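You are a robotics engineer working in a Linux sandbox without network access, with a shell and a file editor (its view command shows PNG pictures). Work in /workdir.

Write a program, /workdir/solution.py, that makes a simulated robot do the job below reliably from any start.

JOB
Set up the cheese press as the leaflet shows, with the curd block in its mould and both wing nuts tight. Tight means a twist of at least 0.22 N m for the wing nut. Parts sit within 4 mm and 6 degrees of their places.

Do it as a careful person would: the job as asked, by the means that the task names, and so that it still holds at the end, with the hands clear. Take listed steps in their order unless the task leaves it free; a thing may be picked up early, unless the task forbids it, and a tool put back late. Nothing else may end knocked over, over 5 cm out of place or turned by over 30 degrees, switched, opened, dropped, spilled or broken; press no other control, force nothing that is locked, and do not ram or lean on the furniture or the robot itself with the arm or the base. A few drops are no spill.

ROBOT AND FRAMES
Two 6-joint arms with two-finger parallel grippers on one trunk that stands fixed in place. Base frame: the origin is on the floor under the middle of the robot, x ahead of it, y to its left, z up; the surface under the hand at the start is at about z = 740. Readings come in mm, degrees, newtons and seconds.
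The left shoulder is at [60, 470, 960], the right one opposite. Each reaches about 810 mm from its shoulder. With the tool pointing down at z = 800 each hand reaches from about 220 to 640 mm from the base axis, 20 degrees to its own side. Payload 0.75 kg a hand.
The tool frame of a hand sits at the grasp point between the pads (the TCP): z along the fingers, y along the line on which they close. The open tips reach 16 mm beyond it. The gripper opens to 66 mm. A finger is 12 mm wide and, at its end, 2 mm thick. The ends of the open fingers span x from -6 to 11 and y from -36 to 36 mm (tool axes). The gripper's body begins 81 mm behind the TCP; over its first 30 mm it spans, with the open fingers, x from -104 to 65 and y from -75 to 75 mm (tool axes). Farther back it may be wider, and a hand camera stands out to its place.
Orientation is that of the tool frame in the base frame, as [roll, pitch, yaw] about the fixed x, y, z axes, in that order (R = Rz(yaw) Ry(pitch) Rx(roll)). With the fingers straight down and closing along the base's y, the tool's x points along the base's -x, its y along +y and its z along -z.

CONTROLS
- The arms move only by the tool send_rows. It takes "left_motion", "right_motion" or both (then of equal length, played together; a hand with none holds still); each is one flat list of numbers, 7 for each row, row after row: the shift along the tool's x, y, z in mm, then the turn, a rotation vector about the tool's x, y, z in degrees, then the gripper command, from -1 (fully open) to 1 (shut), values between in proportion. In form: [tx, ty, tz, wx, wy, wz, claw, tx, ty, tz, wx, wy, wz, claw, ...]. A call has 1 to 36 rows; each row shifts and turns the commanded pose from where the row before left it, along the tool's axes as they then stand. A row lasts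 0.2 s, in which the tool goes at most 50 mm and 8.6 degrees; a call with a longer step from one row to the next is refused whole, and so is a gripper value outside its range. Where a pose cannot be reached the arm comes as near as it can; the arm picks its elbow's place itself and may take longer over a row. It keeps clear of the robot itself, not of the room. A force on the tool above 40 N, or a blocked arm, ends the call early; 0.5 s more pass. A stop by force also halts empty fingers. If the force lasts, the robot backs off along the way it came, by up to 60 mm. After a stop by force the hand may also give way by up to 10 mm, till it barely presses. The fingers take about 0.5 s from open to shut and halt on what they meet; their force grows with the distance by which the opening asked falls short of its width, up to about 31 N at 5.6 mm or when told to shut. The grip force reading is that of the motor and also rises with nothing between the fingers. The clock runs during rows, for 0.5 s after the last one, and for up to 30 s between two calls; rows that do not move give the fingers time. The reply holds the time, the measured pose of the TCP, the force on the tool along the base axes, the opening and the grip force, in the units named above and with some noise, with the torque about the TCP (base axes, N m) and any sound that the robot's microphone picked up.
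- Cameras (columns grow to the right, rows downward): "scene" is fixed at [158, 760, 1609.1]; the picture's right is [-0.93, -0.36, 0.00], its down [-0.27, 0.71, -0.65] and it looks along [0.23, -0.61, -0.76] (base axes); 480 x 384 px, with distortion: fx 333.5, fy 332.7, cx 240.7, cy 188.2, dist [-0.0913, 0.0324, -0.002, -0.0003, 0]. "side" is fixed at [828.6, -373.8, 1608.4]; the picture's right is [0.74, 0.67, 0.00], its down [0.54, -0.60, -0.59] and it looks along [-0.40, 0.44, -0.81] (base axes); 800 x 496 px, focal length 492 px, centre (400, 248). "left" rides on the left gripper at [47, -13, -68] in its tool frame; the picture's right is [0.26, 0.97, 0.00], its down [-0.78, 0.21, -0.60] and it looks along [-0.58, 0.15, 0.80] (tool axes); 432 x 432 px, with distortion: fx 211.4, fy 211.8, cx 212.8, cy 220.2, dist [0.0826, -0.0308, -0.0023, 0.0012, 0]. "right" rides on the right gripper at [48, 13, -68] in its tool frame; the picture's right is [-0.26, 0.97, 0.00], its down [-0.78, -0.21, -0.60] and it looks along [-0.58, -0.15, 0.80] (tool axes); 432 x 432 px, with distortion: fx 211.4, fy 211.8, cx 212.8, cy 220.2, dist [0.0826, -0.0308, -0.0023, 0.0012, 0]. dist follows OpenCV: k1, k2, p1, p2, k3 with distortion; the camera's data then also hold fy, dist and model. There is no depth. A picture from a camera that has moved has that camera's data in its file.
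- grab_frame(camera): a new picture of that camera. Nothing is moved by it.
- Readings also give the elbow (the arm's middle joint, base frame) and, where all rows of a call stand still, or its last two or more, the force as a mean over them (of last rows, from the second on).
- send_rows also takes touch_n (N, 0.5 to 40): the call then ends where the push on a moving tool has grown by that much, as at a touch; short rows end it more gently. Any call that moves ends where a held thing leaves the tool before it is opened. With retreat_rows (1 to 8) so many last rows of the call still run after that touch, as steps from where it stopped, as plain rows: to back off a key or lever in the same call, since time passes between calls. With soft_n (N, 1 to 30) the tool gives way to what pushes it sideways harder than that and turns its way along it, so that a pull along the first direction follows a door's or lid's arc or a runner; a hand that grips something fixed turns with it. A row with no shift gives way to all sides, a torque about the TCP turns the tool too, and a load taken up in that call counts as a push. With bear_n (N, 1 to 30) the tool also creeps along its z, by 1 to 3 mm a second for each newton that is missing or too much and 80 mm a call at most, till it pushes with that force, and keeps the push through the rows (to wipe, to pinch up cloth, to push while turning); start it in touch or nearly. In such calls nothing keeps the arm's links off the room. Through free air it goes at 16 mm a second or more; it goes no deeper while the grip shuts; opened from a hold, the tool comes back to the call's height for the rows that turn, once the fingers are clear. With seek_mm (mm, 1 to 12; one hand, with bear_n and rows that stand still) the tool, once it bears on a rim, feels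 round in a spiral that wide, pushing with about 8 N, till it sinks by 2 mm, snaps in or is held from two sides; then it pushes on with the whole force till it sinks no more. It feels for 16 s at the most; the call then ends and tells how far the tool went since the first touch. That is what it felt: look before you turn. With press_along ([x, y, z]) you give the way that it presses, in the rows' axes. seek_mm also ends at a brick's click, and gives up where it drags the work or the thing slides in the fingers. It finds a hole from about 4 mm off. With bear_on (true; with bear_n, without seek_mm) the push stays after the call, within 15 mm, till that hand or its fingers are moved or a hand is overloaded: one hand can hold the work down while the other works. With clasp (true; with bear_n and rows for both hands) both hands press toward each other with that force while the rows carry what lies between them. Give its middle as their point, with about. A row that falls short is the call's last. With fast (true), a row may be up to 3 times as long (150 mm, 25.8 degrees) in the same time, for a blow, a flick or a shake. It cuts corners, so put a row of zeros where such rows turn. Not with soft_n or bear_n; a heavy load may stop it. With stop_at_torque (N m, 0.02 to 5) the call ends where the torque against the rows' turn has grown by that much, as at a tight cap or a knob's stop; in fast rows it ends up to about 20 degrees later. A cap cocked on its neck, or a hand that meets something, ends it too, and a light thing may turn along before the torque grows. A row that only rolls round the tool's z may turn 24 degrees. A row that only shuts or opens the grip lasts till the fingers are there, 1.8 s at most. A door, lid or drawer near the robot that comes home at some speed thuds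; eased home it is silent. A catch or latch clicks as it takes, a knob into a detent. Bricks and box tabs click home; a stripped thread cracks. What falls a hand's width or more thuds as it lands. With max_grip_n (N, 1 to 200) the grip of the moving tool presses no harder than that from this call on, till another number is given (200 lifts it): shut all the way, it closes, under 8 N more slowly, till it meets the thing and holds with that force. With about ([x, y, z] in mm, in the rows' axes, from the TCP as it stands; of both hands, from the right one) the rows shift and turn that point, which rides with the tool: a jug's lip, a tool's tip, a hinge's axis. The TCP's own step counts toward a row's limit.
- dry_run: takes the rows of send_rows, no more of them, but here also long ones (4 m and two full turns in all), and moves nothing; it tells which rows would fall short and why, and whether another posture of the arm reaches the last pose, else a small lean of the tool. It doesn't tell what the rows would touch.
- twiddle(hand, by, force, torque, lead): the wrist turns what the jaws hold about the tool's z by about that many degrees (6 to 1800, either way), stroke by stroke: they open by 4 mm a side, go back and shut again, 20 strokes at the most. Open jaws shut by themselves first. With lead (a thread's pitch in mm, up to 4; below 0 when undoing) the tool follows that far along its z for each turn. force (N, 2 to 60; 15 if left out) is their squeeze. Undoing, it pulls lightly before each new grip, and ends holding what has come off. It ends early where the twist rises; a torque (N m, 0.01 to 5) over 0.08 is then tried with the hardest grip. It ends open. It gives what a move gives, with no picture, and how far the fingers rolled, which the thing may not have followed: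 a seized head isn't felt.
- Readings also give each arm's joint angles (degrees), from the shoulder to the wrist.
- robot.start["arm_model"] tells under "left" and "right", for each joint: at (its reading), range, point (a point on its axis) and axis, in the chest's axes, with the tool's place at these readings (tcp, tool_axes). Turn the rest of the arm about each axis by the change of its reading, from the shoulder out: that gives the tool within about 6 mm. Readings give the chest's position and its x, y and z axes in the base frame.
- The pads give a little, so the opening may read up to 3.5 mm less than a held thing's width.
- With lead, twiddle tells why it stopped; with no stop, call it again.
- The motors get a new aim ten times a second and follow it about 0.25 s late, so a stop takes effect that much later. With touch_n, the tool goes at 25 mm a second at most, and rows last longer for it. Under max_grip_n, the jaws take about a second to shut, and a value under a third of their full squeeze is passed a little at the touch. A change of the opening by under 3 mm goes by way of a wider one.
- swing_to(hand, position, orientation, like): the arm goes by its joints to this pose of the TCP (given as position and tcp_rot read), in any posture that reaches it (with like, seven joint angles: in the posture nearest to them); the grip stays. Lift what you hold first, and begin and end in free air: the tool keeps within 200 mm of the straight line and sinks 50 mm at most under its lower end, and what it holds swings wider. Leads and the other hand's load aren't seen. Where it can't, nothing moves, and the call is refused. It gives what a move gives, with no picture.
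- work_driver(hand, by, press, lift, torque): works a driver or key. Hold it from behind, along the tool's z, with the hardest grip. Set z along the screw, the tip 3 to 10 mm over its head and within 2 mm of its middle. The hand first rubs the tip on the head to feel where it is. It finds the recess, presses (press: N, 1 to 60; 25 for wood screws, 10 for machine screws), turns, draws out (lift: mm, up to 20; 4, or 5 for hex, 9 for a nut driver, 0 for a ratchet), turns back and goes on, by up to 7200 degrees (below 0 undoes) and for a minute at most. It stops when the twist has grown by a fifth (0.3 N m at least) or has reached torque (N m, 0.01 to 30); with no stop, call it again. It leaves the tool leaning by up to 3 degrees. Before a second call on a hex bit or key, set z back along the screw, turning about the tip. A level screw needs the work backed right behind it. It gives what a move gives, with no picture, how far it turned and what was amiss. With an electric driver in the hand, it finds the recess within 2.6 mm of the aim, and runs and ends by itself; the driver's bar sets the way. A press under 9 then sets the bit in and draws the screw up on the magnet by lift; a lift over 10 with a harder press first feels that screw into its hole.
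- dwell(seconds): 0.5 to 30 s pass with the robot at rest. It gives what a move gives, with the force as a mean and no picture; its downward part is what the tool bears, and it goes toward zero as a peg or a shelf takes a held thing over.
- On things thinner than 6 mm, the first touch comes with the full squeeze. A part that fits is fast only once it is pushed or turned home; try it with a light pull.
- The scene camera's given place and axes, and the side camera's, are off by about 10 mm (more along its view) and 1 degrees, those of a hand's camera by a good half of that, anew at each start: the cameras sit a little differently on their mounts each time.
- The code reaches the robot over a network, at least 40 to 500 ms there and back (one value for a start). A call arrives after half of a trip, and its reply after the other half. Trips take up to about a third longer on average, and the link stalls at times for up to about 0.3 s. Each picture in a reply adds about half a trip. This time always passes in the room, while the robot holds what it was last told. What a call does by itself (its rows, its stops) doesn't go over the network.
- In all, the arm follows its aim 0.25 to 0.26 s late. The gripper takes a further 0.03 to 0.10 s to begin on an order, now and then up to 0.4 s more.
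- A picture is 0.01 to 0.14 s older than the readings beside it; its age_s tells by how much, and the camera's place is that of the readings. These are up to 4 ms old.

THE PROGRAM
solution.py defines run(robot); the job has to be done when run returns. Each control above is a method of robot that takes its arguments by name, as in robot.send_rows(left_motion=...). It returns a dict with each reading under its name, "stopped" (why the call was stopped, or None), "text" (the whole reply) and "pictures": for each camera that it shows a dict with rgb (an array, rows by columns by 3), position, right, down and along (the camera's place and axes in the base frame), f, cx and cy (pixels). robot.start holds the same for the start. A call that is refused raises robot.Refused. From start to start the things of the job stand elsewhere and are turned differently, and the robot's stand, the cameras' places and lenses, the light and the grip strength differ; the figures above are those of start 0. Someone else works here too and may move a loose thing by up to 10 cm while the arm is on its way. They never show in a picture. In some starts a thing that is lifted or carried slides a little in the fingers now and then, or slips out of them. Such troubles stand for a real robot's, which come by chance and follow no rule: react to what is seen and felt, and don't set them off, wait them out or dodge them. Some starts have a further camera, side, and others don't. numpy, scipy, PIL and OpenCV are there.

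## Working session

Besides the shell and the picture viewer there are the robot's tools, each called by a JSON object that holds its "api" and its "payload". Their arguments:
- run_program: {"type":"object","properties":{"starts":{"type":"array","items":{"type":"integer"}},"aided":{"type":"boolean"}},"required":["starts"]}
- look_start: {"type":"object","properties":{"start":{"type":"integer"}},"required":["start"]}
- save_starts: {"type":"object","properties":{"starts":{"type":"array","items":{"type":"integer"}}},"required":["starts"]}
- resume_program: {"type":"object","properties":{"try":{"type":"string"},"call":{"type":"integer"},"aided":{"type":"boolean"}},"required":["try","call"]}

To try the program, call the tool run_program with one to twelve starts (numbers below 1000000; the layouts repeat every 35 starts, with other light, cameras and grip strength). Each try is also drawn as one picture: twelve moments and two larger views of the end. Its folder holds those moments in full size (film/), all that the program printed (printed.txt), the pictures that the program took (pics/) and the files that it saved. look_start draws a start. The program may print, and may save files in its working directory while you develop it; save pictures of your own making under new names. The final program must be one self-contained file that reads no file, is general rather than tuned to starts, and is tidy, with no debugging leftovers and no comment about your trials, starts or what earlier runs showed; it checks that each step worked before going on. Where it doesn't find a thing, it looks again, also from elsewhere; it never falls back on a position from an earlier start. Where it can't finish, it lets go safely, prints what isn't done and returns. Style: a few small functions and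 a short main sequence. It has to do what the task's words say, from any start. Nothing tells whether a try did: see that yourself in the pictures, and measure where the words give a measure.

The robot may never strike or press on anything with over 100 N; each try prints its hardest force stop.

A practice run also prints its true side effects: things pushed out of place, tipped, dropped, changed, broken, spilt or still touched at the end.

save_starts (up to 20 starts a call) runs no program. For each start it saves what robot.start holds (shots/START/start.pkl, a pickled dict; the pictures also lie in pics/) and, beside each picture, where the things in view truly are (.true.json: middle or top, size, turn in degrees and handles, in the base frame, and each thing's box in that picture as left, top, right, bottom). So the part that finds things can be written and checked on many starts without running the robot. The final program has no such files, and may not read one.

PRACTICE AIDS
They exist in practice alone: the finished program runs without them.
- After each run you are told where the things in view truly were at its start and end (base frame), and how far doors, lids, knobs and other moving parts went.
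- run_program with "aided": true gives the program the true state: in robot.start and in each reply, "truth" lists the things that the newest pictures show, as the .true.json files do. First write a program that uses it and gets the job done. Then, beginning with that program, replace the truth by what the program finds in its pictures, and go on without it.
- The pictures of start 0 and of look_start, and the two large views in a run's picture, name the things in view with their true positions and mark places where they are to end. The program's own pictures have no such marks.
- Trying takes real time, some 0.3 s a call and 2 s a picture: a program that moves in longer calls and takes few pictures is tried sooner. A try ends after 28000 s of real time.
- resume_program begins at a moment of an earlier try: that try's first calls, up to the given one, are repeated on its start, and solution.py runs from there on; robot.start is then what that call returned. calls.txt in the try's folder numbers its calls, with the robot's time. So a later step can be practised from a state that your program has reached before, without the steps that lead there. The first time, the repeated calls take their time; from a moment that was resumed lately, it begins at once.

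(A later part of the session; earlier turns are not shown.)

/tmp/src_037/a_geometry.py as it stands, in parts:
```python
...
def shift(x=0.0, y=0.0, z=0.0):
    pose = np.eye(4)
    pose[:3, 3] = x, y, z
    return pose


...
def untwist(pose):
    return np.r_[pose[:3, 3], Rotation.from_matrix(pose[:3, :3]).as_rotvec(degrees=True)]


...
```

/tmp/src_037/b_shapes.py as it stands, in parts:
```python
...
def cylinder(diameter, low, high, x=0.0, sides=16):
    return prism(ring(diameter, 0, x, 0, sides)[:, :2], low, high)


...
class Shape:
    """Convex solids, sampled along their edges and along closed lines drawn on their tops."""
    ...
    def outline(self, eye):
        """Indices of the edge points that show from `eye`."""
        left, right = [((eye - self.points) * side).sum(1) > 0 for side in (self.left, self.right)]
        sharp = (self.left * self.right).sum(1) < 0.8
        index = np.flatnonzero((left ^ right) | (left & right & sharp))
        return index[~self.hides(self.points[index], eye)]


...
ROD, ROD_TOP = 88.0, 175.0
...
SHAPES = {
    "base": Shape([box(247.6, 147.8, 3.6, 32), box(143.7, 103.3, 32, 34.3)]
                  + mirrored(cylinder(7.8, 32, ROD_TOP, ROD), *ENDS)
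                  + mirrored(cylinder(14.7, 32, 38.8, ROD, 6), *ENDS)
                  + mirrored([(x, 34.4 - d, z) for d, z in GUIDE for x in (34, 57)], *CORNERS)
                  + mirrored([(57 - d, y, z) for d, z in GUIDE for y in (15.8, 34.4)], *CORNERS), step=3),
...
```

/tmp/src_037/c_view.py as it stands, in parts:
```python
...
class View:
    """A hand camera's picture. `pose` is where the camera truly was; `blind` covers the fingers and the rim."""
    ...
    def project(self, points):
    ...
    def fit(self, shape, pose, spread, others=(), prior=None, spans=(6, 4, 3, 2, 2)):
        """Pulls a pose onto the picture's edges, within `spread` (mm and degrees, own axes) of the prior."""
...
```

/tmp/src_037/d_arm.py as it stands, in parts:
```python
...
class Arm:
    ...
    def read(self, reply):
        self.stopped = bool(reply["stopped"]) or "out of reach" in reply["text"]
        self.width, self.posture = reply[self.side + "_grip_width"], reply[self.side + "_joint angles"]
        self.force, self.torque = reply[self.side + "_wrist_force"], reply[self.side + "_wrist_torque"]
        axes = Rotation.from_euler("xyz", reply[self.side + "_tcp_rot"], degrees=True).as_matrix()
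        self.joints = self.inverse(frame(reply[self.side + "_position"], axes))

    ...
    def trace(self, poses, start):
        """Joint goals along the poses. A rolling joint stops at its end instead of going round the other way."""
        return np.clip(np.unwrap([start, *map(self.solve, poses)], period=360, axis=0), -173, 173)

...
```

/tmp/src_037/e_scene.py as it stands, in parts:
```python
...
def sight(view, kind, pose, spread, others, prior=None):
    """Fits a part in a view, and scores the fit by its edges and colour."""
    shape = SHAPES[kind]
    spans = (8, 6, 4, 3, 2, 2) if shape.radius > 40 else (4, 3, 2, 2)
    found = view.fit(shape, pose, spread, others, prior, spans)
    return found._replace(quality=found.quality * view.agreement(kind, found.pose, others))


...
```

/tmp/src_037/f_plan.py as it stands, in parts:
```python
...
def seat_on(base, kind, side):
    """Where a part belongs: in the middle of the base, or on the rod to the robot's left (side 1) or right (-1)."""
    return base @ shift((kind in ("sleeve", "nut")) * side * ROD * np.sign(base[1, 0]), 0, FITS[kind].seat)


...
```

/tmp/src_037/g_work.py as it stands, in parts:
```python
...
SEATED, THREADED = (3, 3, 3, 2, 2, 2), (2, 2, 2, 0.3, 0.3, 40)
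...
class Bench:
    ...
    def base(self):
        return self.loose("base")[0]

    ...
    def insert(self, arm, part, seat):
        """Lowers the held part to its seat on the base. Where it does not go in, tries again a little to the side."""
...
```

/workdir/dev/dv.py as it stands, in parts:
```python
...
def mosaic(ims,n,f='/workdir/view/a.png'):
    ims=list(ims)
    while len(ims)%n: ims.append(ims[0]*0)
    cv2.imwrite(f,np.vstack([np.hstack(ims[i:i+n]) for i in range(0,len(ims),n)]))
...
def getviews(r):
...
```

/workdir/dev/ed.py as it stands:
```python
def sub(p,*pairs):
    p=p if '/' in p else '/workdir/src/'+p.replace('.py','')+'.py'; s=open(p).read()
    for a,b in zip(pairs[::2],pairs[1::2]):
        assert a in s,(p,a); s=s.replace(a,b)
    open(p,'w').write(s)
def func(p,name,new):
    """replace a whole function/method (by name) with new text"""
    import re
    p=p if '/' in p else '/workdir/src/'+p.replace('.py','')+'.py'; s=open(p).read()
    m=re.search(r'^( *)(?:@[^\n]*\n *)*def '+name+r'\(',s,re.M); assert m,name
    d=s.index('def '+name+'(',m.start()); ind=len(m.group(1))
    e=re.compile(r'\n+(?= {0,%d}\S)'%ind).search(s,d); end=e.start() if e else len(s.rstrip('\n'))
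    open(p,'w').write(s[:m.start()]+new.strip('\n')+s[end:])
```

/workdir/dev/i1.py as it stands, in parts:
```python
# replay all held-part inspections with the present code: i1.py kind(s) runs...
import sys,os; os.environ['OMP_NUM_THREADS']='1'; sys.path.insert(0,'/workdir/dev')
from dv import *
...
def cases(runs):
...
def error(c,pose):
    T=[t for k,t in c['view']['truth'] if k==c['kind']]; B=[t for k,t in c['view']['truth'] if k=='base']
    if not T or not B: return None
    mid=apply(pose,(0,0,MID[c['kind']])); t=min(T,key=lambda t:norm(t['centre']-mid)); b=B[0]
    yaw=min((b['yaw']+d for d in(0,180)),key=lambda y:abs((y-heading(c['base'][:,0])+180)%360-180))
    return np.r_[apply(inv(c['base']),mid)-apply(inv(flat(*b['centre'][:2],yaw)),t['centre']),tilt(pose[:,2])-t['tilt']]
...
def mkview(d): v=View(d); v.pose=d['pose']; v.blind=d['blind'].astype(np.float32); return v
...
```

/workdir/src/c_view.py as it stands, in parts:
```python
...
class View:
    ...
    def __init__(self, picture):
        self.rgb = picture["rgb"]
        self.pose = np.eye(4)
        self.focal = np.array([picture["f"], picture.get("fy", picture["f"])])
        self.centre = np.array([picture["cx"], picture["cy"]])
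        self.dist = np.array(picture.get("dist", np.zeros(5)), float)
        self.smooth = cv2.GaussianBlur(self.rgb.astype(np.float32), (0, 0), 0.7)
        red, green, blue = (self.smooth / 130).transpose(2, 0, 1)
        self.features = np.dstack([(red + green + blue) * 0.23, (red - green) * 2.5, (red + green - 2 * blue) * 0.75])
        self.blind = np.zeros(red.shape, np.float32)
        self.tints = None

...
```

```bash
cd /workdir; time python3 dev/i1.py block,curd,mould,grid,bar,sleeve,nut 034 035 036 037 2>&1 | cut -c1-140 > /tmp/i1_a.txt; grep -E "rms" /tmp/i1_a.txt; grep -c MISHAP /tmp/i1_a.txt; grep MISHAP /tmp/i1_a.txt
python3 - <<'E'
import sys; sys.path.insert(0,'/workdir/dev')
from ed import *
sub('c_view','self.smooth = cv2.GaussianBlur(self.rgb.astype(np.float32), (0, 0), 0.7)','gain = max(150 / (np.percentile(self.rgb[..., 1], 80) + 1), 1)\n        self.smooth = cv2.GaussianBlur((self.rgb * gain).astype(np.float32), (0, 0), 0.7)')
E
time python3 dev/i1.py block,curd,mould,grid,bar,sleeve,nut 034 035 036 037 2>&1 | cut -c1-140 > /tmp/i1_b.txt; cat /tmp/i1_b.txt
```

```text
block 58 rms old [1.34 0.65 1.83 1.52] new [1.   0.58 1.28 1.12] q [0.22 0.27 0.46]
curd 63 rms old [1.67 0.46 0.76 1.05] new [1.66 0.46 0.73 1.03] q [0.34 0.42 0.57]
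mould 57 rms old [0.59 0.5  0.47 0.56] new [0.6  0.5  0.47 0.56] q [0.32 0.46 0.61]
grid 69 rms old [0.8  0.43 1.16 0.53] new [0.8  0.43 1.16 0.53] q [0.69 0.71 0.78]
bar 67 rms old [ 1.52  0.52  0.68 37.94] new [ 1.52  0.53  0.68 37.94] q [0.88 0.93 0.99]
sleeve 111 rms old [0.53 1.48 1.35 1.23] new [0.56 1.43 1.29 1.18] q [0.4  0.52 0.61]
nut 95 rms old [3.52 2.31 1.72 4.3 ] new [3.51 2.33 1.74 4.26] q [0.29 0.45 0.72]
10
   037_24 364 [-0.6  0.4  1.1 -0.8] [-0.5  0.5 -0.5 -0.4] q0.27 MISHAP
   037_24 390 [-0.8  1.1  1.1 -0.6] [-0.9  1.1  1.3 -0.7] q0.27 MISHAP
   037_24 417 [-0.5  0.6 -0.6 -0.5] [-0.5  0.6 -0.6 -0.6] q0.27 MISHAP
   037_24 446 [-0.6  0.8 -0.6 -0.6] [-0.5  0.8 -0.5 -0.7] q0.25 MISHAP
   037_28 303 [-1.7  0.9 -4.7 -1.5] [-1.6  0.9 -4.6 -1.5] q0.22 MISHAP
   035_70 249 [ 3.3 -0.  -0.3  0.4] [ 3.3 -0.  -0.3  0.4] q0.56 MISHAP
   035_72 252 [-0.7  0.9  1.4  0.6] [-0.7  0.9  1.2  0.8] q0.41 MISHAP
   036_88 268 [ 1.5  0.3 -0.5 -1.8] [ 1.5  0.4 -0.5 -1.8] q0.60 MISHAP
   037_25 887 [  4.3   3.2 -11.1 -37.3] [  4.6   3.4 -11.7 -36.9] q0.29 MISHAP
   037_27 701 [1.  1.2 1.4 2.1] [0.9 1.  1.9 2.2] q0.84 MISHAP
block 58 rms old [1.34 0.65 1.83 1.52] new [1.   0.55 1.25 1.46] q [0.22 0.38 0.5 ]
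   035_70 339 [-0.1 -0.2  1.9  1.6] [-0.4  0.2  0.7  3. ] q0.61 
   035_82 327 [-2.1  0.  -3.3  0.1] [-2.   0.1 -2.9  0.2] q0.34 
   035_82 329 [-2.5 -0.5 -3.7 -0.6] [-2.4 -0.5 -3.7 -0.6] q0.36 
   036_83 280 [ 0.2 -0.3  3.4  0.8] [ 0.2 -0.3  3.4  0.8] q0.42 
   036_83 290 [-2.3 -0.1  2.3  3.2] [-1.6  0.1  1.1  0.8] q0.55 
   036_87 472 [0.6 0.4 0.1 0. ] [1.6 0.1 0.8 4.2] q0.53 
   037_23 277 [0.3 0.6 2.7 3.9] [0.3 0.5 2.6 3.9] q0.67 
   037_24 517 [-1.2  1.5 -1.8  6.4] [-0.9  0.8  0.3  0.4] q0.59 
   037_24 520 [-2.2  1.2 -5.  -4.7] [-0.3  0.2  0.3  1.2] q0.54 
   037_24 534 [-6.2  1.8 -7.9 -0.1] [-0.8  0.5  2.   4.4] q0.52 
   037_28 303 [-1.7  0.9 -4.7 -1.5] [-1.6  0.9 -4.6 -1.5] q0.22 MISHAP
curd 63 rms old [1.67 0.46 0.76 1.05] new [1.66 0.46 0.74 1.07] q [0.35 0.44 0.58]
   035_70 237 [ 3.4 -0.3 -0.5 -0.1] [ 3.4 -0.3 -0.5 -0.1] q0.55 
   035_70 249 [ 3.3 -0.  -0.3  0.4] [ 3.3 -0.  -0.3  0.4] q0.57 MISHAP
   035_72 252 [-0.7  0.9  1.4  0.6] [-0.7  0.9  1.2  0.8] q0.41 MISHAP
   035_89 289 [-4.5 -0.3  0.2 -0.4] [-4.5 -0.3  0.2 -0.4] q0.61 
   035_89 291 [-4.3 -0.7 -0.  -0.1] [-4.3 -0.7 -0.  -0.1] q0.62 
   035_89 300 [-3.3 -0.1  0.4 -0.8] [-3.3 -0.1  0.4 -0.9] q0.65 
   036_88 268 [ 1.5  0.3 -0.5 -1.8] [ 1.5  0.4 -0.5 -1.9] q0.60 MISHAP
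   036_88 312 [ 3.   0.6 -0.8 -0.2] [ 3.   0.5 -0.9 -0.3] q0.69 
   037_23 234 [ 0.1 -0.3 -2.1  4.1] [ 0.1 -0.3 -2.1  4.1] q0.35 
   037_30 189 [-0.3  0.2  1.2 -3.3] [-0.3  0.3  1.2 -3.3] q0.66 
mould 57 rms old [0.59 0.5  0.47 0.56] new [0.59 0.5  0.47 0.57] q [0.44 0.51 0.62]
grid 69 rms old [0.8  0.43 1.16 0.53] new [0.8  0.43 1.15 0.54] q [0.7  0.71 0.78]
bar 67 rms old [ 1.52  0.52  0.68 37.94] new [ 1.51  0.53  0.68 37.94] q [0.88 0.93 1.  ]
   036_83 345 [  -3.8   -0.5   -0.6 -179.8] [  -3.9   -0.5   -0.6 -179.8] q1.00 
   036_83 347 [  -4.4    0.7   -0.6 -179.8] [  -4.4    0.7   -0.6 -179.8] q1.00 
   036_83 369 [  -5.1    0.1   -1.1 -178.2] [  -5.5    0.2   -1.2 -178.2] q0.94 
   036_92 403 [ 4.8 -0.1  0.9 -0.5] [ 4.8 -0.1  1.  -0.6] q0.99 
sleeve 111 rms old [0.53 1.48 1.35 1.23] new [0.53 1.45 1.33 1.2 ] q [0.49 0.53 0.62]
   035_77 544 [0.  3.4 1.4 1.3] [0.  3.5 1.6 1.6] q0.63 
   036_91 570 [-0.1  3.2  0.4 -0.7] [-0.1  3.1  0.4 -0.3] q0.63 
   036_91 572 [ 0.1  3.7  1.5 -1. ] [ 0.1  3.6  1.5 -0.6] q0.64 
   036_92 551 [0.3 0.3 3.2 0.4] [0.3 0.3 3.3 0.6] q0.51 
   036_92 553 [-0.7  0.6  3.3 -0.5] [-0.6  0.6  3.3 -0.4] q0.55 
   036_92 568 [ 0.6 -1.1  1.6  3.2] [ 0.6 -1.1  1.6  3.2] q0.51 
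   036_92 571 [-0.7  0.2  3.4  0.5] [-0.8  0.3  3.4  0.8] q0.58 
   036_92 599 [-0.1  1.3  3.2 -0.5] [-0.1  1.2  3.1 -0.6] q0.57 
   036_92 615 [-0.  -0.2  1.6  3.9] [-0.1 -0.3  1.7  3.9] q0.49 
   036_92 630 [-0.   0.3  3.8 -1. ] [ 0.   0.2  3.5 -0.9] q0.61 
   037_24 705 [-0.4  3.3  0.5  0.3] [-0.4  3.3  0.5  0.9] q0.63 
   037_24 707 [-0.5  3.4  1.   0.3] [-0.6  3.1  0.7  1.2] q0.57 
nut 95 rms old [3.52 2.31 1.72 4.3 ] new [3.53 2.34 1.74 4.27] q [0.3  0.57 0.73]
   035_72 580 [-0.2  0.5  3.1 -3.4] [-0.2  0.3  2.6 -2.6] q0.80 
   035_74 460 [0.4 0.8 1.5 3.5] [0.3 0.8 1.9 2.8] q0.54 
   035_77 675 [ 1.9 -1.5  2.   3.8] [ 1.9 -1.5  2.   3.7] q0.80 
   035_77 677 [ 1.8 -1.4  2.2 -3.9] [ 1.9 -1.5  2.1 -3.5] q0.79 
   035_89 732 [ 3.8 -0.8  2.2  1.8] [ 3.5 -0.9  1.9  1.4] q0.73 
   035_89 750 [ 3.4 -1.1  2.6  0.6] [ 3.2 -1.1  2.4  0.6] q0.72 
   035_89 768 [ 4.4 -0.9  2.1  1.3] [ 4.3 -0.9  2.   1.2] q0.71 
   035_89 785 [ 3.3 -0.8  2.   1. ] [ 3.1 -0.9  1.6  1. ] q0.71 
   035_89 798 [ 3.6 -0.3  2.1  1.3] [ 3.5 -0.4  1.9  1.2] q0.70 
   035_89 870 [ 3.8 -0.4  1.7  0.9] [ 3.8 -0.4  1.8  1. ] q0.71 
   035_89 888 [ 4.5 -1.1  1.9  0.1] [ 4.4 -1.1  1.9  0.1] q0.74 
   035_89 901 [ 3.9 -0.9  2.   1.9] [ 3.9 -0.9  2.   1.9] q0.74 
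   035_89 921 [ 4.8 -0.1  2.3  0.6] [ 4.7 -0.2  2.2  0.5] q0.72 
   035_89 940 [ 3.4 -0.2  2.7  1.4] [ 3.4 -0.2  2.7  1.5] q0.74 
   036_86 838 [ 1.1  3.  -1.4  1. ] [ 1.   3.1 -1.2  1. ] q0.73 
   036_91 642 [1.3 0.5 0.4 3.1] [1.4 0.5 0.4 3. ] q0.49 
   036_91 671 [ 0.5  3.8  0.6 -0.8] [ 0.2  4.   1.  -0.3] q0.72 
   036_91 707 [ 6.6  4.6 -0.8  0.5] [ 6.5  4.7 -0.6  0.6] q0.77 
   036_91 709 [ 6.3  5.1  0.4 -0.2] [ 6.3  5.   0.3 -0.5] q0.73 
   036_91 726 [ 6.9  3.8 -1.4  4.8] [ 6.8  4.  -1.2  4.8] q0.65 
   036_91 747 [ 6.8  4.3 -0.7  0.6] [ 6.8  4.3 -0.6  0.8] q0.79 
   036_91 768 [ 7.6  3.2 -2.  -0.4] [ 7.5  3.3 -1.7 -0.4] q0.73 
   036_91 786 [ 7.4  3.  -1.8 -0.1] [ 7.4  3.  -1.1 -1.5] q0.74 
   036_91 804 [ 7.2  4.  -1.3  0.6] [ 7.3  3.8 -1.5  0.4] q0.77 
   036_91 858 [ 1.   4.9 -0.7  0.5] [ 0.9  5.1 -0.3  0.8] q0.69 
   036_91 860 [1.7 3.9 0.  0.4] [1.7 4.  0.1 0.6] q0.71 
   036_92 729 [-1.4 -9.7  0.3 -0.3] [-1.4 -9.8  0.7 -0. ] q0.69 
   037_25 730 [ 0.7  0.3  2.1 -3.6] [ 0.7  0.3  2.1 -3.5] q0.79 
   037_25 749 [ 9.7 -2.5  2.5  2.5] [ 9.7 -2.5  2.5  2.5] q0.68 
   037_25 767 [ 9.7 -2.   1.   0.2] [ 9.7 -1.9  1.  -0.7] q0.79 
   037_25 777 [ 9.3 -1.6  1.2  0.2] [ 9.6 -1.2  0.6  1.6] q0.79 
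   037_25 795 [11.3 10.5  0.1 -0.3] [11.4 10.5 -0.1 -0.1] q0.78 
   037_25 809 [14.  -0.4 -0.6 -0.2] [14.  -0.4 -0.6 -0.2] q0.84 
   037_25 864 [ 0.3 -0.5  2.2 -3.9] [ 0.3 -0.5  1.9 -3.8] q0.78 
   037_25 887 [  4.3   3.2 -11.1 -37.3] [  4.6   3.5 -12.  -37.1] q0.30 MISHAP
   037_27 699 [-0.2 -1.3  1.1 10.7] [-0.2 -1.3  1.  10.7] q0.55 
   037_27 701 [1.  1.2 1.4 2.1] [1.  1.2 1.4 2. ] q0.85 MISHAP
   037_30 645 [-0.4 -0.6 -1.8  4.7] [-0.4 -0.6 -1.8  4.7] q0.59 
   037_30 647 [-1.   1.   0.6 -3.5] [-1.   1.   0.8 -3.6] q0.53 
real	2m4.276s
user	3m57.467s
sys	0m1.531s

real	1m56.521s
user	3m38.002s
sys	0m0.897s
```

```bash
cd /workdir; awk '$1>=700 && $1<=960' runs/035_start89/trace.txt | grep -vE "start j6|trimmed" | cut -c1-150 | head -90
```

```text
 702    sunk [-2.0 1.0 -0.8] F [-0.2 0.4 1.1]
 709   insert
 711    held [-2.2 -0.1 1.7 -0.2 2.2 0.4] w 17.1 q0.71 true[-85.8 -2.2 214.0] y-60 t2 err[0.9 -1.4 1.3]
 711    see base [-0.2 0.1 0.2 -0.0 0.0 -0.0] q0.63 sh0.28 true[-85.8 -2.2 214.0] y-60 t2 err[1.0 -1.7 1.1]
 713    held [-0.2 -0.0 0.2 0.0 0.4 0.1] w 17.1 q0.73 true[-87.3 2.6 191.0] y-60 t1 err[1.5 -1.8 1.1]
 713    see base [0.1 -0.3 -0.4 -0.0 -0.0 -0.0] q0.65 sh0.23 true[-87.3 2.6 191.0] y-60 t1 err[1.5 -1.5 1.5]
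 716    sunk [-0.7 -0.7 -0.5] F [0.3 0.0 0.9]
 720    start_thread
 722     sunk [1.1 -2.9 8.7] F [-2.9 3.0 17.6]
 725       move j6 165.7 [294.3 21.7 932.6] F[0.3 -0.7 -1.9] M0.02 lag -0.3 w17.1
 726       move j6 165.5 [294.4 21.6 932.9] F[0.1 -2.1 -1.8] M-0.01 lag -0.2 w17.1
 727       move j6 165.6 [295.0 21.1 935.7] F[1.1 -0.8 -3.1] M0.01 lag -0.2 w17.1
 728       move j6 165.5 [294.7 21.3 936.7] F[1.0 -2.5 -1.6] M0.02 lag -0.2 w17.1
 729       move j6 165.6 [294.7 21.9 938.4] F[1.1 -1.5 -2.1] M0.00 lag -0.2 w17.1
 729    start_thread FAILED
 732    held [-0.1 -0.1 0.5 0.2 0.4 0.1] w 17.1 q0.74 true[-85.3 7.2 185.0] y0 t1 err[2.1 0.5 2.4]
 732    see base [-1.5 1.2 0.2 0.1 -0.1 -0.2] q0.42 sh0.21 true[-85.3 7.2 185.0] y0 t1 err[3.8 -0.8 2.2]
 733    sunk [1.2 -0.1 0.3] F [1.0 -2.0 1.0]
 740    start_thread
 742     sunk [1.3 -3.5 9.1] F [-0.3 0.9 15.2]
 745       move j6 166.8 [306.3 26.8 935.4] F[-0.1 -0.5 -2.0] M0.00 lag -0.2 w17.1
 746       move j6 166.7 [306.5 27.0 936.5] F[1.2 0.6 -1.9] M-0.03 lag -0.1 w17.1
 747       move j6 166.8 [307.0 27.7 937.2] F[0.8 -1.1 -1.5] M0.02 lag -0.2 w17.1
 747    start_thread FAILED
 750    held [0.3 -0.0 0.1 0.1 -1.4 -0.3] w 17.1 q0.72 true[-85.9 6.4 187.0] y0 t2 err[3.3 -1.3 2.6]
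 750    see base [-0.3 0.2 -0.1 0.1 0.0 0.1] q0.44 sh0.19 true[-85.9 6.4 187.0] y0 t2 err[3.4 -1.1 2.6]
 751    sunk [1.9 -1.0 1.0] F [2.0 -3.5 1.0]
 758    start_thread
 760     sunk [1.1 -2.1 9.0] F [-1.7 1.9 14.4]
 763       move j6 166.2 [299.2 31.6 931.8] F[1.4 -3.9 -1.4] M0.01 lag 0.2 w17.1
 764       move j6 166.2 [299.8 31.0 934.5] F[0.5 -0.6 -2.9] M-0.02 lag 0.2 w17.1
 765       move j6 166.2 [299.9 30.5 937.6] F[1.0 -1.0 -2.6] M0.01 lag 0.2 w17.1
 765    start_thread FAILED
 768    held [0.0 0.1 -0.1 0.1 0.1 -0.1] w 17.1 q0.70 true[-87.8 5.3 190.0] y0 t1 err[4.2 -1.2 1.9]
 768    see base [-0.2 0.1 -0.2 0.1 0.0 0.1] q0.45 sh0.20 true[-87.8 5.3 190.0] y0 t1 err[4.4 -0.9 2.1]
 772    sunk [-0.3 -0.4 -0.3] F [0.5 0.2 1.2]
 775    start_thread
 777     sunk [0.4 -0.9 9.1] F [-1.1 2.2 13.5]
 780       move j6 166.7 [301.1 34.2 933.0] F[0.9 -1.6 -1.6] M-0.01 lag -0.3 w17.1
 781       move j6 166.7 [301.3 33.7 934.5] F[0.1 -1.0 -1.9] M0.05 lag -0.3 w17.1
 782       move j6 166.6 [301.6 33.0 938.3] F[0.1 -2.1 -1.9] M0.01 lag -0.3 w17.1
 782    start_thread FAILED
 785    held [-0.1 -0.0 0.2 -0.0 -0.2 -0.0] w 17.1 q0.71 true[-86.7 7.0 189.0] y0 t1 err[3.7 -1.0 1.9]
 785    see base [0.2 0.0 -0.1 0.1 0.1 -0.0] q0.45 sh0.19 true[-86.7 7.0 189.0] y0 t1 err[3.3 -0.8 2.0]
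 787    sunk [1.3 1.8 0.7] F [0.8 -1.9 0.8]
 789    start_thread
 791     sunk [0.8 -2.0 9.5] F [-0.1 -1.0 12.7]
 794       move j6 166.3 [295.1 24.5 936.1] F[2.7 -3.6 -1.0] M-0.02 lag 0.1 w17.1
 795       move j6 166.3 [294.4 25.8 939.0] F[0.0 -1.1 -2.3] M0.03 lag 0.1 w17.1
 795    start_thread FAILED
 798    held [0.3 0.1 -0.2 -0.1 -0.2 -0.1] w 17.1 q0.70 true[-87.0 4.8 189.0] y0 t1 err[3.7 -0.4 2.0]
 798    see base [0.0 0.2 -0.1 0.1 0.0 0.0] q0.45 sh0.19 true[-87.0 4.8 189.0] y0 t1 err[3.6 -0.3 2.1]
 801    sunk [-1.9 -1.9 0.9] F [0.3 0.0 1.1]
 806    start_thread
 808     sunk [0.5 -0.6 9.2] F [-1.3 0.8 14.0]
 811       move j6 166.2 [297.9 33.3 932.7] F[2.7 -3.8 -0.6] M-0.02 lag -0.2 w17.1
 812       move j6 166.2 [297.9 33.5 936.1] F[-0.6 -1.3 -2.5] M0.01 lag -0.3 w17.1
 813       move j6 166.3 [298.7 33.1 939.2] F[-0.4 -0.3 -2.5] M0.04 lag -0.4 w17.1
 813    start_thread FAILED
 814    !! Mishap the nut does not go in 
 815   put_down
 825    sunk [1.5 1.1 4.1] F [-7.1 9.7 28.5]
 829    see nut [-0.4 3.1 -0.0 -0.3 -0.2 -0.7] q0.62 sh1.00 
 831   relocate base(348,-42,741|-54 t0)
 834    see base [2.5 -5.6 0.5 -0.6 -0.4 0.1] q0.42 sh0.64 
 834    at base(345,-47,741|-54 t1) [345.0 -46.6 828.7] {((350.0, -49.0, 827.0), -55.0, 0)}
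 837   see base [-0.5 4.0 0.5 0.4 0.2 -0.1] q0.53 sh0.26 
 837   pick nut(304,173,740|-52 t0) L0 c0.3 ->(293,25,905|66 t1)
 839    see nut [0.1 -0.0 0.1 -0.0 0.1 -0.1] q0.63 sh1.00 
 844    sunk [-0.9 -0.6 0.7] F [0.4 0.2 2.7]
 846   insert
 848    held [-0.5 -0.1 1.8 0.3 1.4 0.6] w 16.8 q0.71 true[-86.8 -0.2 213.0] y-60 t1 err[1.3 -1.5 0.8]
 848    see base [-0.1 0.3 0.2 -0.0 -0.1 0.0] q0.55 sh0.27 true[-86.8 -0.2 213.0] y-60 t1 err[1.7 -1.8 0.7]
 850    held [0.0 0.1 0.0 0.2 0.1 -0.0] w 16.8 q0.73 true[-88.5 0.9 188.0] y-60 t1 err[1.8 -1.3 0.5]
 850    see base [0.0 -0.3 -0.1 -0.0 0.0 0.1] q0.56 sh0.24 true[-88.5 0.9 188.0] y-60 t1 err[1.7 -0.9 0.7]
 852    sunk [-0.6 -0.1 1.0] F [-1.0 0.6 0.4]
 859    start_thread
 861     sunk [1.6 -2.4 8.1] F [-1.0 3.3 17.8]
 864       move j6 165.8 [292.1 18.9 936.3] F[-0.7 -0.6 -1.5] M-0.05 lag -0.5 w16.8
 865       move j6 165.7 [292.1 18.5 936.7] F[0.9 -2.8 -1.2] M-0.02 lag -0.5 w16.8
 866       move j6 165.7 [291.8 19.1 937.6] F[0.2 -0.9 -2.3] M-0.03 lag -0.5 w16.8
 867       move j6 165.5 [291.5 19.0 940.2] F[1.6 -1.1 -2.3] M0.03 lag -0.3 w16.8
 867    start_thread FAILED
 870    held [-0.2 -0.1 0.9 -0.4 -0.3 0.7] w 16.8 q0.71 true[-84.0 3.9 187.0] y1 t1 err[2.0 1.0 1.8]
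 870    see base [-1.6 1.3 0.1 0.1 -0.1 -0.2] q0.44 sh0.21 true[-84.0 3.9 187.0] y1 t1 err[3.8 -0.4 1.7]
 871    sunk [0.3 -1.0 -0.9] F [1.2 -3.0 0.6]
 878    start_thread
 880     sunk [0.8 -0.2 8.5] F [-1.3 2.8 16.5]
 883       move j6 165.5 [298.1 35.6 934.1] F[2.9 -4.0 -0.9] M0.00 lag -0.2 w16.8
 884       move j6 165.5 [299.4 35.5 938.9] F[0.8 -0.1 -3.0] M0.01 lag -0.2 w16.8
```

```bash
cd /workdir; cat dev/vm.py; python3 - <<'E'
import sys; sys.path.insert(0,'/workdir/dev')
from dv import *
ims=[]
for r,ns in (('035_89',(711,713,732,750)),('037_24',(705,707)),('036_91',(570,572))):
    V=getviews(r)
    for n in ns:
        d=V[n]; v=View(d); v.pose=d['pose']; v.blind=d['blind'].astype(np.float32)
        held=[it for it in d['items'] if it[0]!='base'][0]; base=[it for it in d['items'] if it[0]=='base'][0]
        c=v.project(held[1][:3,3][None])[0]; s=2.2
        M=np.array([[-s,0,200+s*c[0]],[0,-s,120+s*c[1]]]); im=cv2.warpAffine(d['rgb'][...,::-1].copy(),M,(400,400),flags=cv2.INTER_CUBIC)
        for k,T in (held,base):
            for u in v.outline(SHAPES[k],T,[(SHAPES[held[0]],held[1])]*(k=='base'))[1]: cv2.circle(im,tuple(((M@np.r_[u,1])*8).round().astype(int).tolist()),6,(0,255,0) if k=='base' else (255,0,255),-1,cv2.LINE_AA,3)
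        cv2.putText(im,f'{r} {n}',(3,394),0,.45,(0,0,255),1); ims.append(im)
mosaic(ims,4)
E
```

```text
# vm.py run:n run:n ... [-z] [-m] : overlays (and masks) of traced pictures from several runs -> view/a.png
import sys; sys.path.insert(0,'dev')
from dv import *
ims=[]; opt=[a for a in sys.argv[1:] if a[0]=='-']; cache={}
for a in sys.argv[1:]:
    if a[0]=='-': continue
    r,n=a.split(':')
    if r not in cache: cache[r]=getviews(r)
    for k in n.split(','):
        d=cache[r][int(k)]; v=View(d); v.pose=d['pose']; v.blind=d['blind'].astype(np.float32)
        if '-m' in opt:
            m=v.mask(d['items'][0][0])>0; v.rgb=v.rgb.copy(); v.rgb[m]=(v.rgb[m]*.5+(0,0,127)).astype(np.uint8)
        ims.append(draw(v,[(SHAPES[k],p,(0,255,0) if i==0 else (255,0,255)) for i,(k,p) in enumerate(d['items']) if '-n' not in opt],size=320 if '-s' in opt else 432,zoom='-z' in opt,label=a.split(':')[0]+':'+k,blind=False))
mosaic(ims,min(len(ims),4 if len(ims)!=6 else 3))
```

View /workdir/view/a.png

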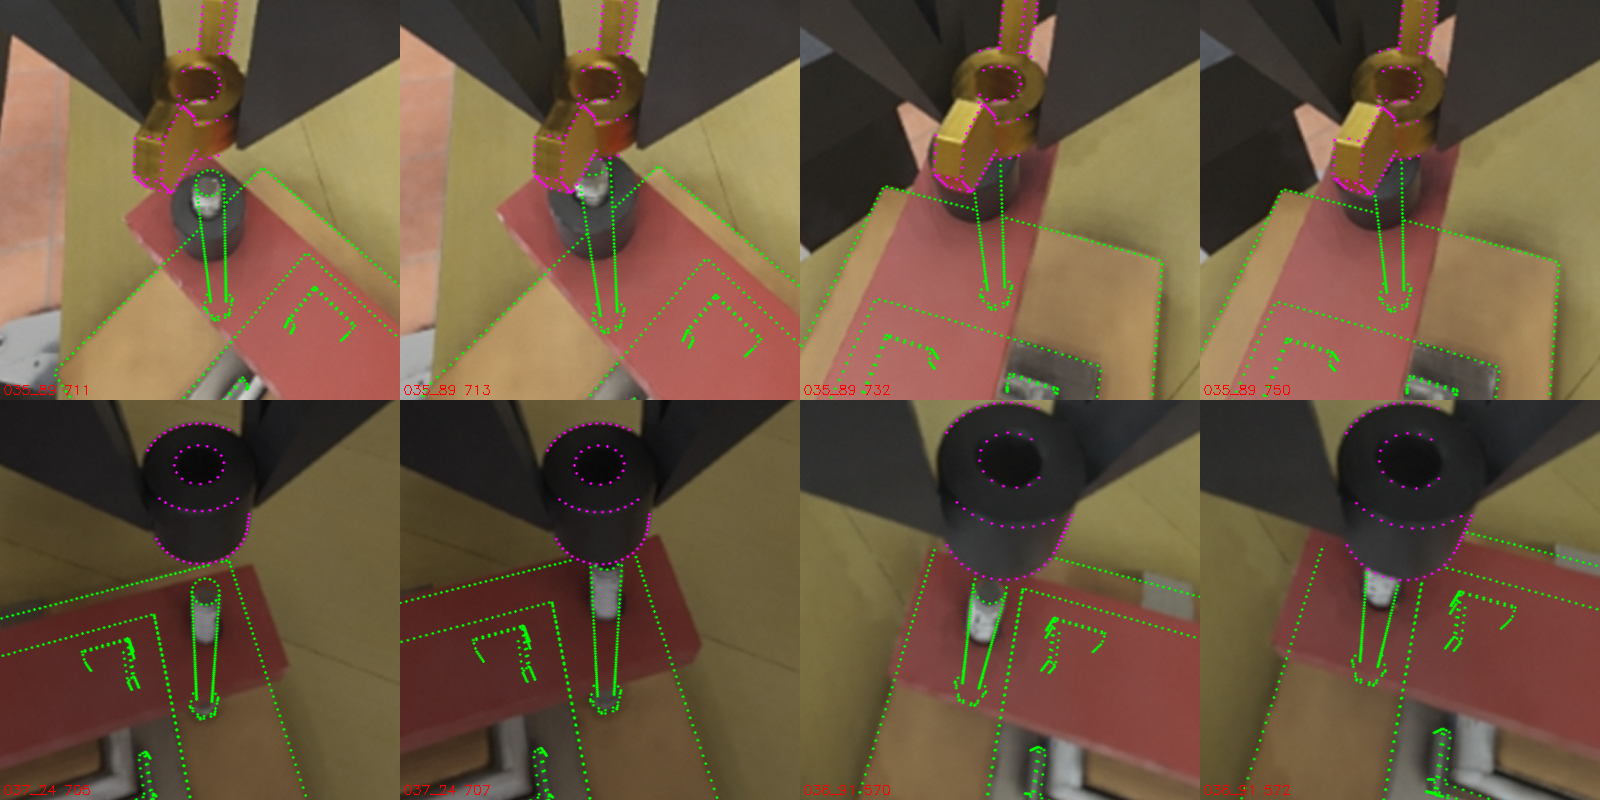

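```bash
cd /workdir; for r in runs/03[567]_start*; do echo -n "$(basename $r) "; awk '/ insert$/{printf " |"} /^ *[0-9]+ +start_thread$/{printf " T"} /start_thread FAILED/{printf "x"}' $r/trace.txt | tr -s '| ' | sed 's/| |/|/g; s/| |/|/g; s/| |/|/g'; echo; done; awk '$1>=725 && $1<=770' runs/037_start25/trace.txt | grep -E "held|see|sunk|trimmed|FAILED" | cut -c1-150; diff <(sed -n '/def insert/,/does not go in/p' /tmp/src_036/g_work.py) <(sed -n '/def insert/,/does not go in/p' src/g_work.py)
```

```text
035_start70  | | T | T
035_start72  | | T | T
035_start74  | T | T
035_start77  | T | T
035_start82  | T | T
035_start89  | T | Tx Tx Tx Tx Tx Tx | Tx Tx Tx Tx Tx Tx | T
036_start83  | | T |
036_start86  | | T
036_start87  | |
036_start88  | |
036_start91  | | T | Tx Tx Tx Tx Tx Tx | T
036_start92  | | Tx T | T
037_start23  | T | T
037_start24  | | T
037_start25  | T | Tx Tx Tx Tx Tx Tx | Tx | T
037_start27  | T | T
037_start28  | | T | T
037_start30  | T | T
 728    held [-1.2 -0.1 1.9 -0.1 3.9 -0.1] w 16.9 q0.75 true[84.6 -3.3 208.0] y59 t1 err[0.5 1.2 2.4]
 728    see base [0.2 -0.0 0.1 -0.1 -0.0 0.0] q0.65 sh0.21 true[84.6 -3.3 208.0] y59 t1 err[0.5 1.0 2.2]
 730    held [-0.4 0.1 0.6 -0.0 0.6 -0.1] w 16.9 q0.79 true[83.2 -3.4 184.0] y59 t4 err[0.4 0.5 2.0]
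 730    see base [-0.2 -0.1 -0.2 -0.1 -0.0 0.0] q0.55 sh0.22 true[83.2 -3.4 184.0] y59 t4 err[0.7 0.3 2.1]
 731    sunk [2.7 -1.9 -2.3] F [1.3 3.3 4.2]
 738    trimmed [-9.1 4.1 -2.1]
 741     sunk [-9.9 5.5 -0.2] F [-1.0 4.9 7.4]
 745    start_thread FAILED
 749    held [-0.0 0.0 1.0 1.5 7.3 23.6] w 15.9 q0.67 true[77.1 4.5 186.0] y87 t4 err[9.6 -3.3 2.4]
 749    see base [-0.2 -0.2 -0.1 0.0 0.0 -0.3] q0.16 sh0.20 true[77.1 4.5 186.0] y87 t4 err[9.6 -3.3 2.4]
 751    sunk [0.9 -0.2 0.0] F [-0.2 -1.1 0.9]
 758    trimmed [-0.1 0.9 -2.4]
 760     sunk [0.5 1.4 9.0] F [2.0 1.9 14.3]
 764    start_thread FAILED
 767    held [1.2 -0.9 -1.0 -2.2 -3.1 0.4] w 15.9 q0.76 true[79.9 4.8 186.0] y63 t4 err[9.7 -3.3 1.2]
 767    see base [-0.0 -0.5 0.2 0.0 0.0 -0.5] q0.05 sh0.13 true[79.9 4.8 186.0] y63 t4 err[9.7 -3.3 1.2]
 768    sunk [-0.9 0.3 -2.6] F [1.2 2.8 1.2]
 769    trimmed [0.2 -0.0 -2.9]
```

```bash
cd /workdir; cat > dev/r1.py <<'E'
# does a local fit of the rod's end beat the base fit?
import sys,os; os.environ['OMP_NUM_THREADS']='1'; sys.path.insert(0,'/workdir/dev')
exec(open('/workdir/dev/i1.py').read().split("if __name__")[0])
ST={'sleeve':Shape([cylinder(7.8,145,ROD_TOP)],step=1.5),'nut':Shape([cylinder(7.8,165,ROD_TOP),cylinder(21.1,145,165,sides=24)],step=1.5)}
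C=[s for s in cases(['034','035','036','037']) if s[0]['kind'] in ST]
def job(i):
    out=[]
    for j,c in enumerate(C[i][:2]):
        v=mkview(c['view']); base=c['base']; k=c['kind']; e=error(c,c['old'])
        if e is None: continue
        rod=min((base@shift(s*ROD) for s in (1,-1)),key=lambda p:norm((p-c['old'])[:2,3]))
        F=[v.fit(ST[k],rod@shift(x,y),(2,2,.3,.01,.01,.01),[(SHAPES[k],c['old'])],spans=(4,3,2,2)) for x,y in product((0,3,-3),repeat=2)]
        f=max(F,key=lambda f:f.quality-norm((f.pose-rod)[:2,3])/50); d=(inv(rod)@f.pose)[:3,3]
        cam=(inv(rod)@v.pose)[:2,3]; cam/=norm(cam); R=np.array([cam,(-cam[1],cam[0])])
        out.append((c['r'],c['n'],k,j,R@e[:2],R@(e[:2]-d[:2]),e[2],f.quality,f.share))
    return out
from multiprocessing import Pool
R=sum(Pool(2).map(job,range(len(C))),[])
for k in ST:
  for j in (0,1):
    X=[x for x in R if x[2]==k and x[3]==j]; O,N=np.array([x[4] for x in X]),np.array([x[5] for x in X])
    print(k,j,len(X),'old mean',O.mean(0),'sd',O.std(0),'new mean',N.mean(0),'sd',N.std(0),'z',np.mean([x[6] for x in X]).round(1),'q',np.percentile([x[7] for x in X],(0,10,50)))
    for x in X:
        if max(norm(x[4]),norm(x[5]))>3: print('   ',x[0],x[1],x[4].round(1),x[5].round(1),'z%.1f q%.2f sh%.2f'%x[6:])
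E
python3 dev/r1.py
```

```text
sleeve 0 34 old mean [0.19 0.39] sd [1.55 0.44] new mean [-0.14  0.35] sd [1.26 0.43] z 0.7 q [0.   0.75 0.9 ]
    035_77 544 [ 3.4 -0.1] [ 1.1 -0. ] z1.4 q0.93 sh1.00
    036_91 570 [3.2 0. ] [1.1 0. ] z0.4 q0.90 sh0.95
    037_24 705 [3.1 1.3] [2.2 1.1] z0.5 q0.73 sh1.00
sleeve 1 33 old mean [0.49 0.49] sd [1.42 0.5 ] new mean [0.35 0.49] sd [1.28 0.47] z 0.9 q [0.   0.84 0.93]
    036_91 572 [ 3.7 -0.4] [2.5 0.2] z1.5 q0.92 sh0.38
    037_24 707 [3.1 1.3] [2.8 1.5] z1.0 q0.96 sh0.78
nut 0 37 old mean [ 0.18 -0.6 ] sd [1.5  1.66] new mean [-0.45 -0.22] sd [0.89 0.84] z 0.5 q [0.52 0.74 0.83]
    036_86 838 [ 1.6 -2.8] [-0.3 -1.6] z-1.4 q0.87 sh0.69
    036_91 671 [ 2.5 -2.9] [ 0.6 -1.2] z0.6 q0.87 sh0.99
    036_91 707 [-1.1 -7.9] [ 0.4 -1.6] z-0.8 q0.86 sh0.81
    036_91 858 [ 2.7 -4.2] [ 0.9 -1.8] z-0.7 q0.85 sh0.94
    037_30 645 [-0.2  0.7] [-2.7  1.8] z-1.8 q0.80 sh0.64
nut 1 36 old mean [ 0.19 -0.36] sd [1.25 1.62] new mean [-0.55 -0.09] sd [0.8  0.77] z 0.6 q [0.58 0.71 0.77]
    036_91 709 [-0.4 -8. ] [ 0.9 -1.2] z0.4 q0.86 sh0.60
    036_91 860 [ 1.7 -3.9] [-0.3 -1.5] z0.0 q0.86 sh0.70
    037_27 549 [2.9 0.9] [-0.1  0.7] z0.2 q0.74 sh0.73
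```

```bash
cd /workdir; cat > dev/m1.py <<'E'
# mould check from the picture after the curd (and block)
import sys,os; os.environ['OMP_NUM_THREADS']='1'; sys.path.insert(0,'/workdir/dev')
exec(open('/workdir/dev/i1.py').read().split("if __name__")[0])
for f in sorted(glob.glob('/workdir/runs/03[4567]*/trace.txt')):
    r=f.split('/')[-2].replace('_start','_'); V=getviews(r); out=[r]
    for l in open(f):
        w=l.split()
        if len(w)>2 and w[1]=='CHECK' and w[2] in('curd','mould','block') and int(w[0]) in V:
            d=V[int(w[0])]; v=mkview(d); base=[p for k,p in d['items'] if k=='base'][0]
            o=[(SHAPES['base'],base)]+[(SHAPES[k],seat_on(base,k,0)) for k in ('grid','curd','block')[:['mould','curd','block'].index(w[2])+1]]
            g=seat_on(base,'mould',0); s=sight(v,'mould',g,SEATED,o); e=untwist(inv(g)@s.pose)
            out.append('%s q%.2f/%.1f,%.1f'%(w[2][0],s.quality,norm(e[:2]),e[2]))
    print(*out)
E
python3 dev/m1.py
```

```text
034_70
034_72
034_74
034_77
034_82
034_89
035_70 m q0.61/1.5,-0.1 c q0.77/1.9,0.1 b q0.76/0.7,0.3
035_72 m q0.69/1.4,0.1 c q0.81/0.4,-0.2 b q0.89/0.4,0.3
035_74 m q0.50/0.5,-0.1 c q0.65/0.4,0.1 b q0.77/1.2,1.4
035_77 m q0.44/4.2,-3.1 c q0.77/2.0,-0.2 b q0.73/1.5,2.5
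035_82 m q0.57/1.1,-0.4 c q0.68/1.0,-0.6 b q0.81/1.0,0.6
035_89 m q0.53/0.3,-0.9 c q0.67/1.5,-0.7 b q0.60/1.8,3.0
036_83 m q0.51/1.3,0.0 c q0.67/1.8,-0.5 b q0.88/1.1,0.8
036_86 m q0.52/1.3,-0.2 c q0.74/1.6,-0.7 b q0.76/1.4,0.1
036_87 m q0.38/0.4,0.5 c q0.66/1.4,-0.4 b q0.88/0.9,0.1
036_88 m q0.70/1.2,0.4 c q0.80/1.5,-0.3
036_91 m q0.56/1.8,-0.4 c q0.73/1.5,-0.9 b q0.71/1.4,1.3
036_92 m q0.56/1.4,-0.1 c q0.76/1.4,-0.4
037_23 m q0.55/1.1,0.1 c q0.68/1.9,-0.4 b q0.93/1.1,0.4
037_24 m q0.71/1.7,-0.4 c q0.80/1.5,-0.8 b q0.51/0.7,0.3
037_25 m q0.63/1.2,0.3 c q0.68/1.2,-0.5 b q0.85/1.1,0.2
037_27 m q0.63/0.7,-0.4 c q0.81/1.3,-1.0 b q0.80/0.8,0.6
037_28 m q0.50/0.2,-0.3 c q0.78/2.1,-0.4 b q0.83/4.0,1.3
037_30 m q0.58/1.2,0.4 c q0.56/4.4,-2.7 b q0.39/2.1,2.0
```

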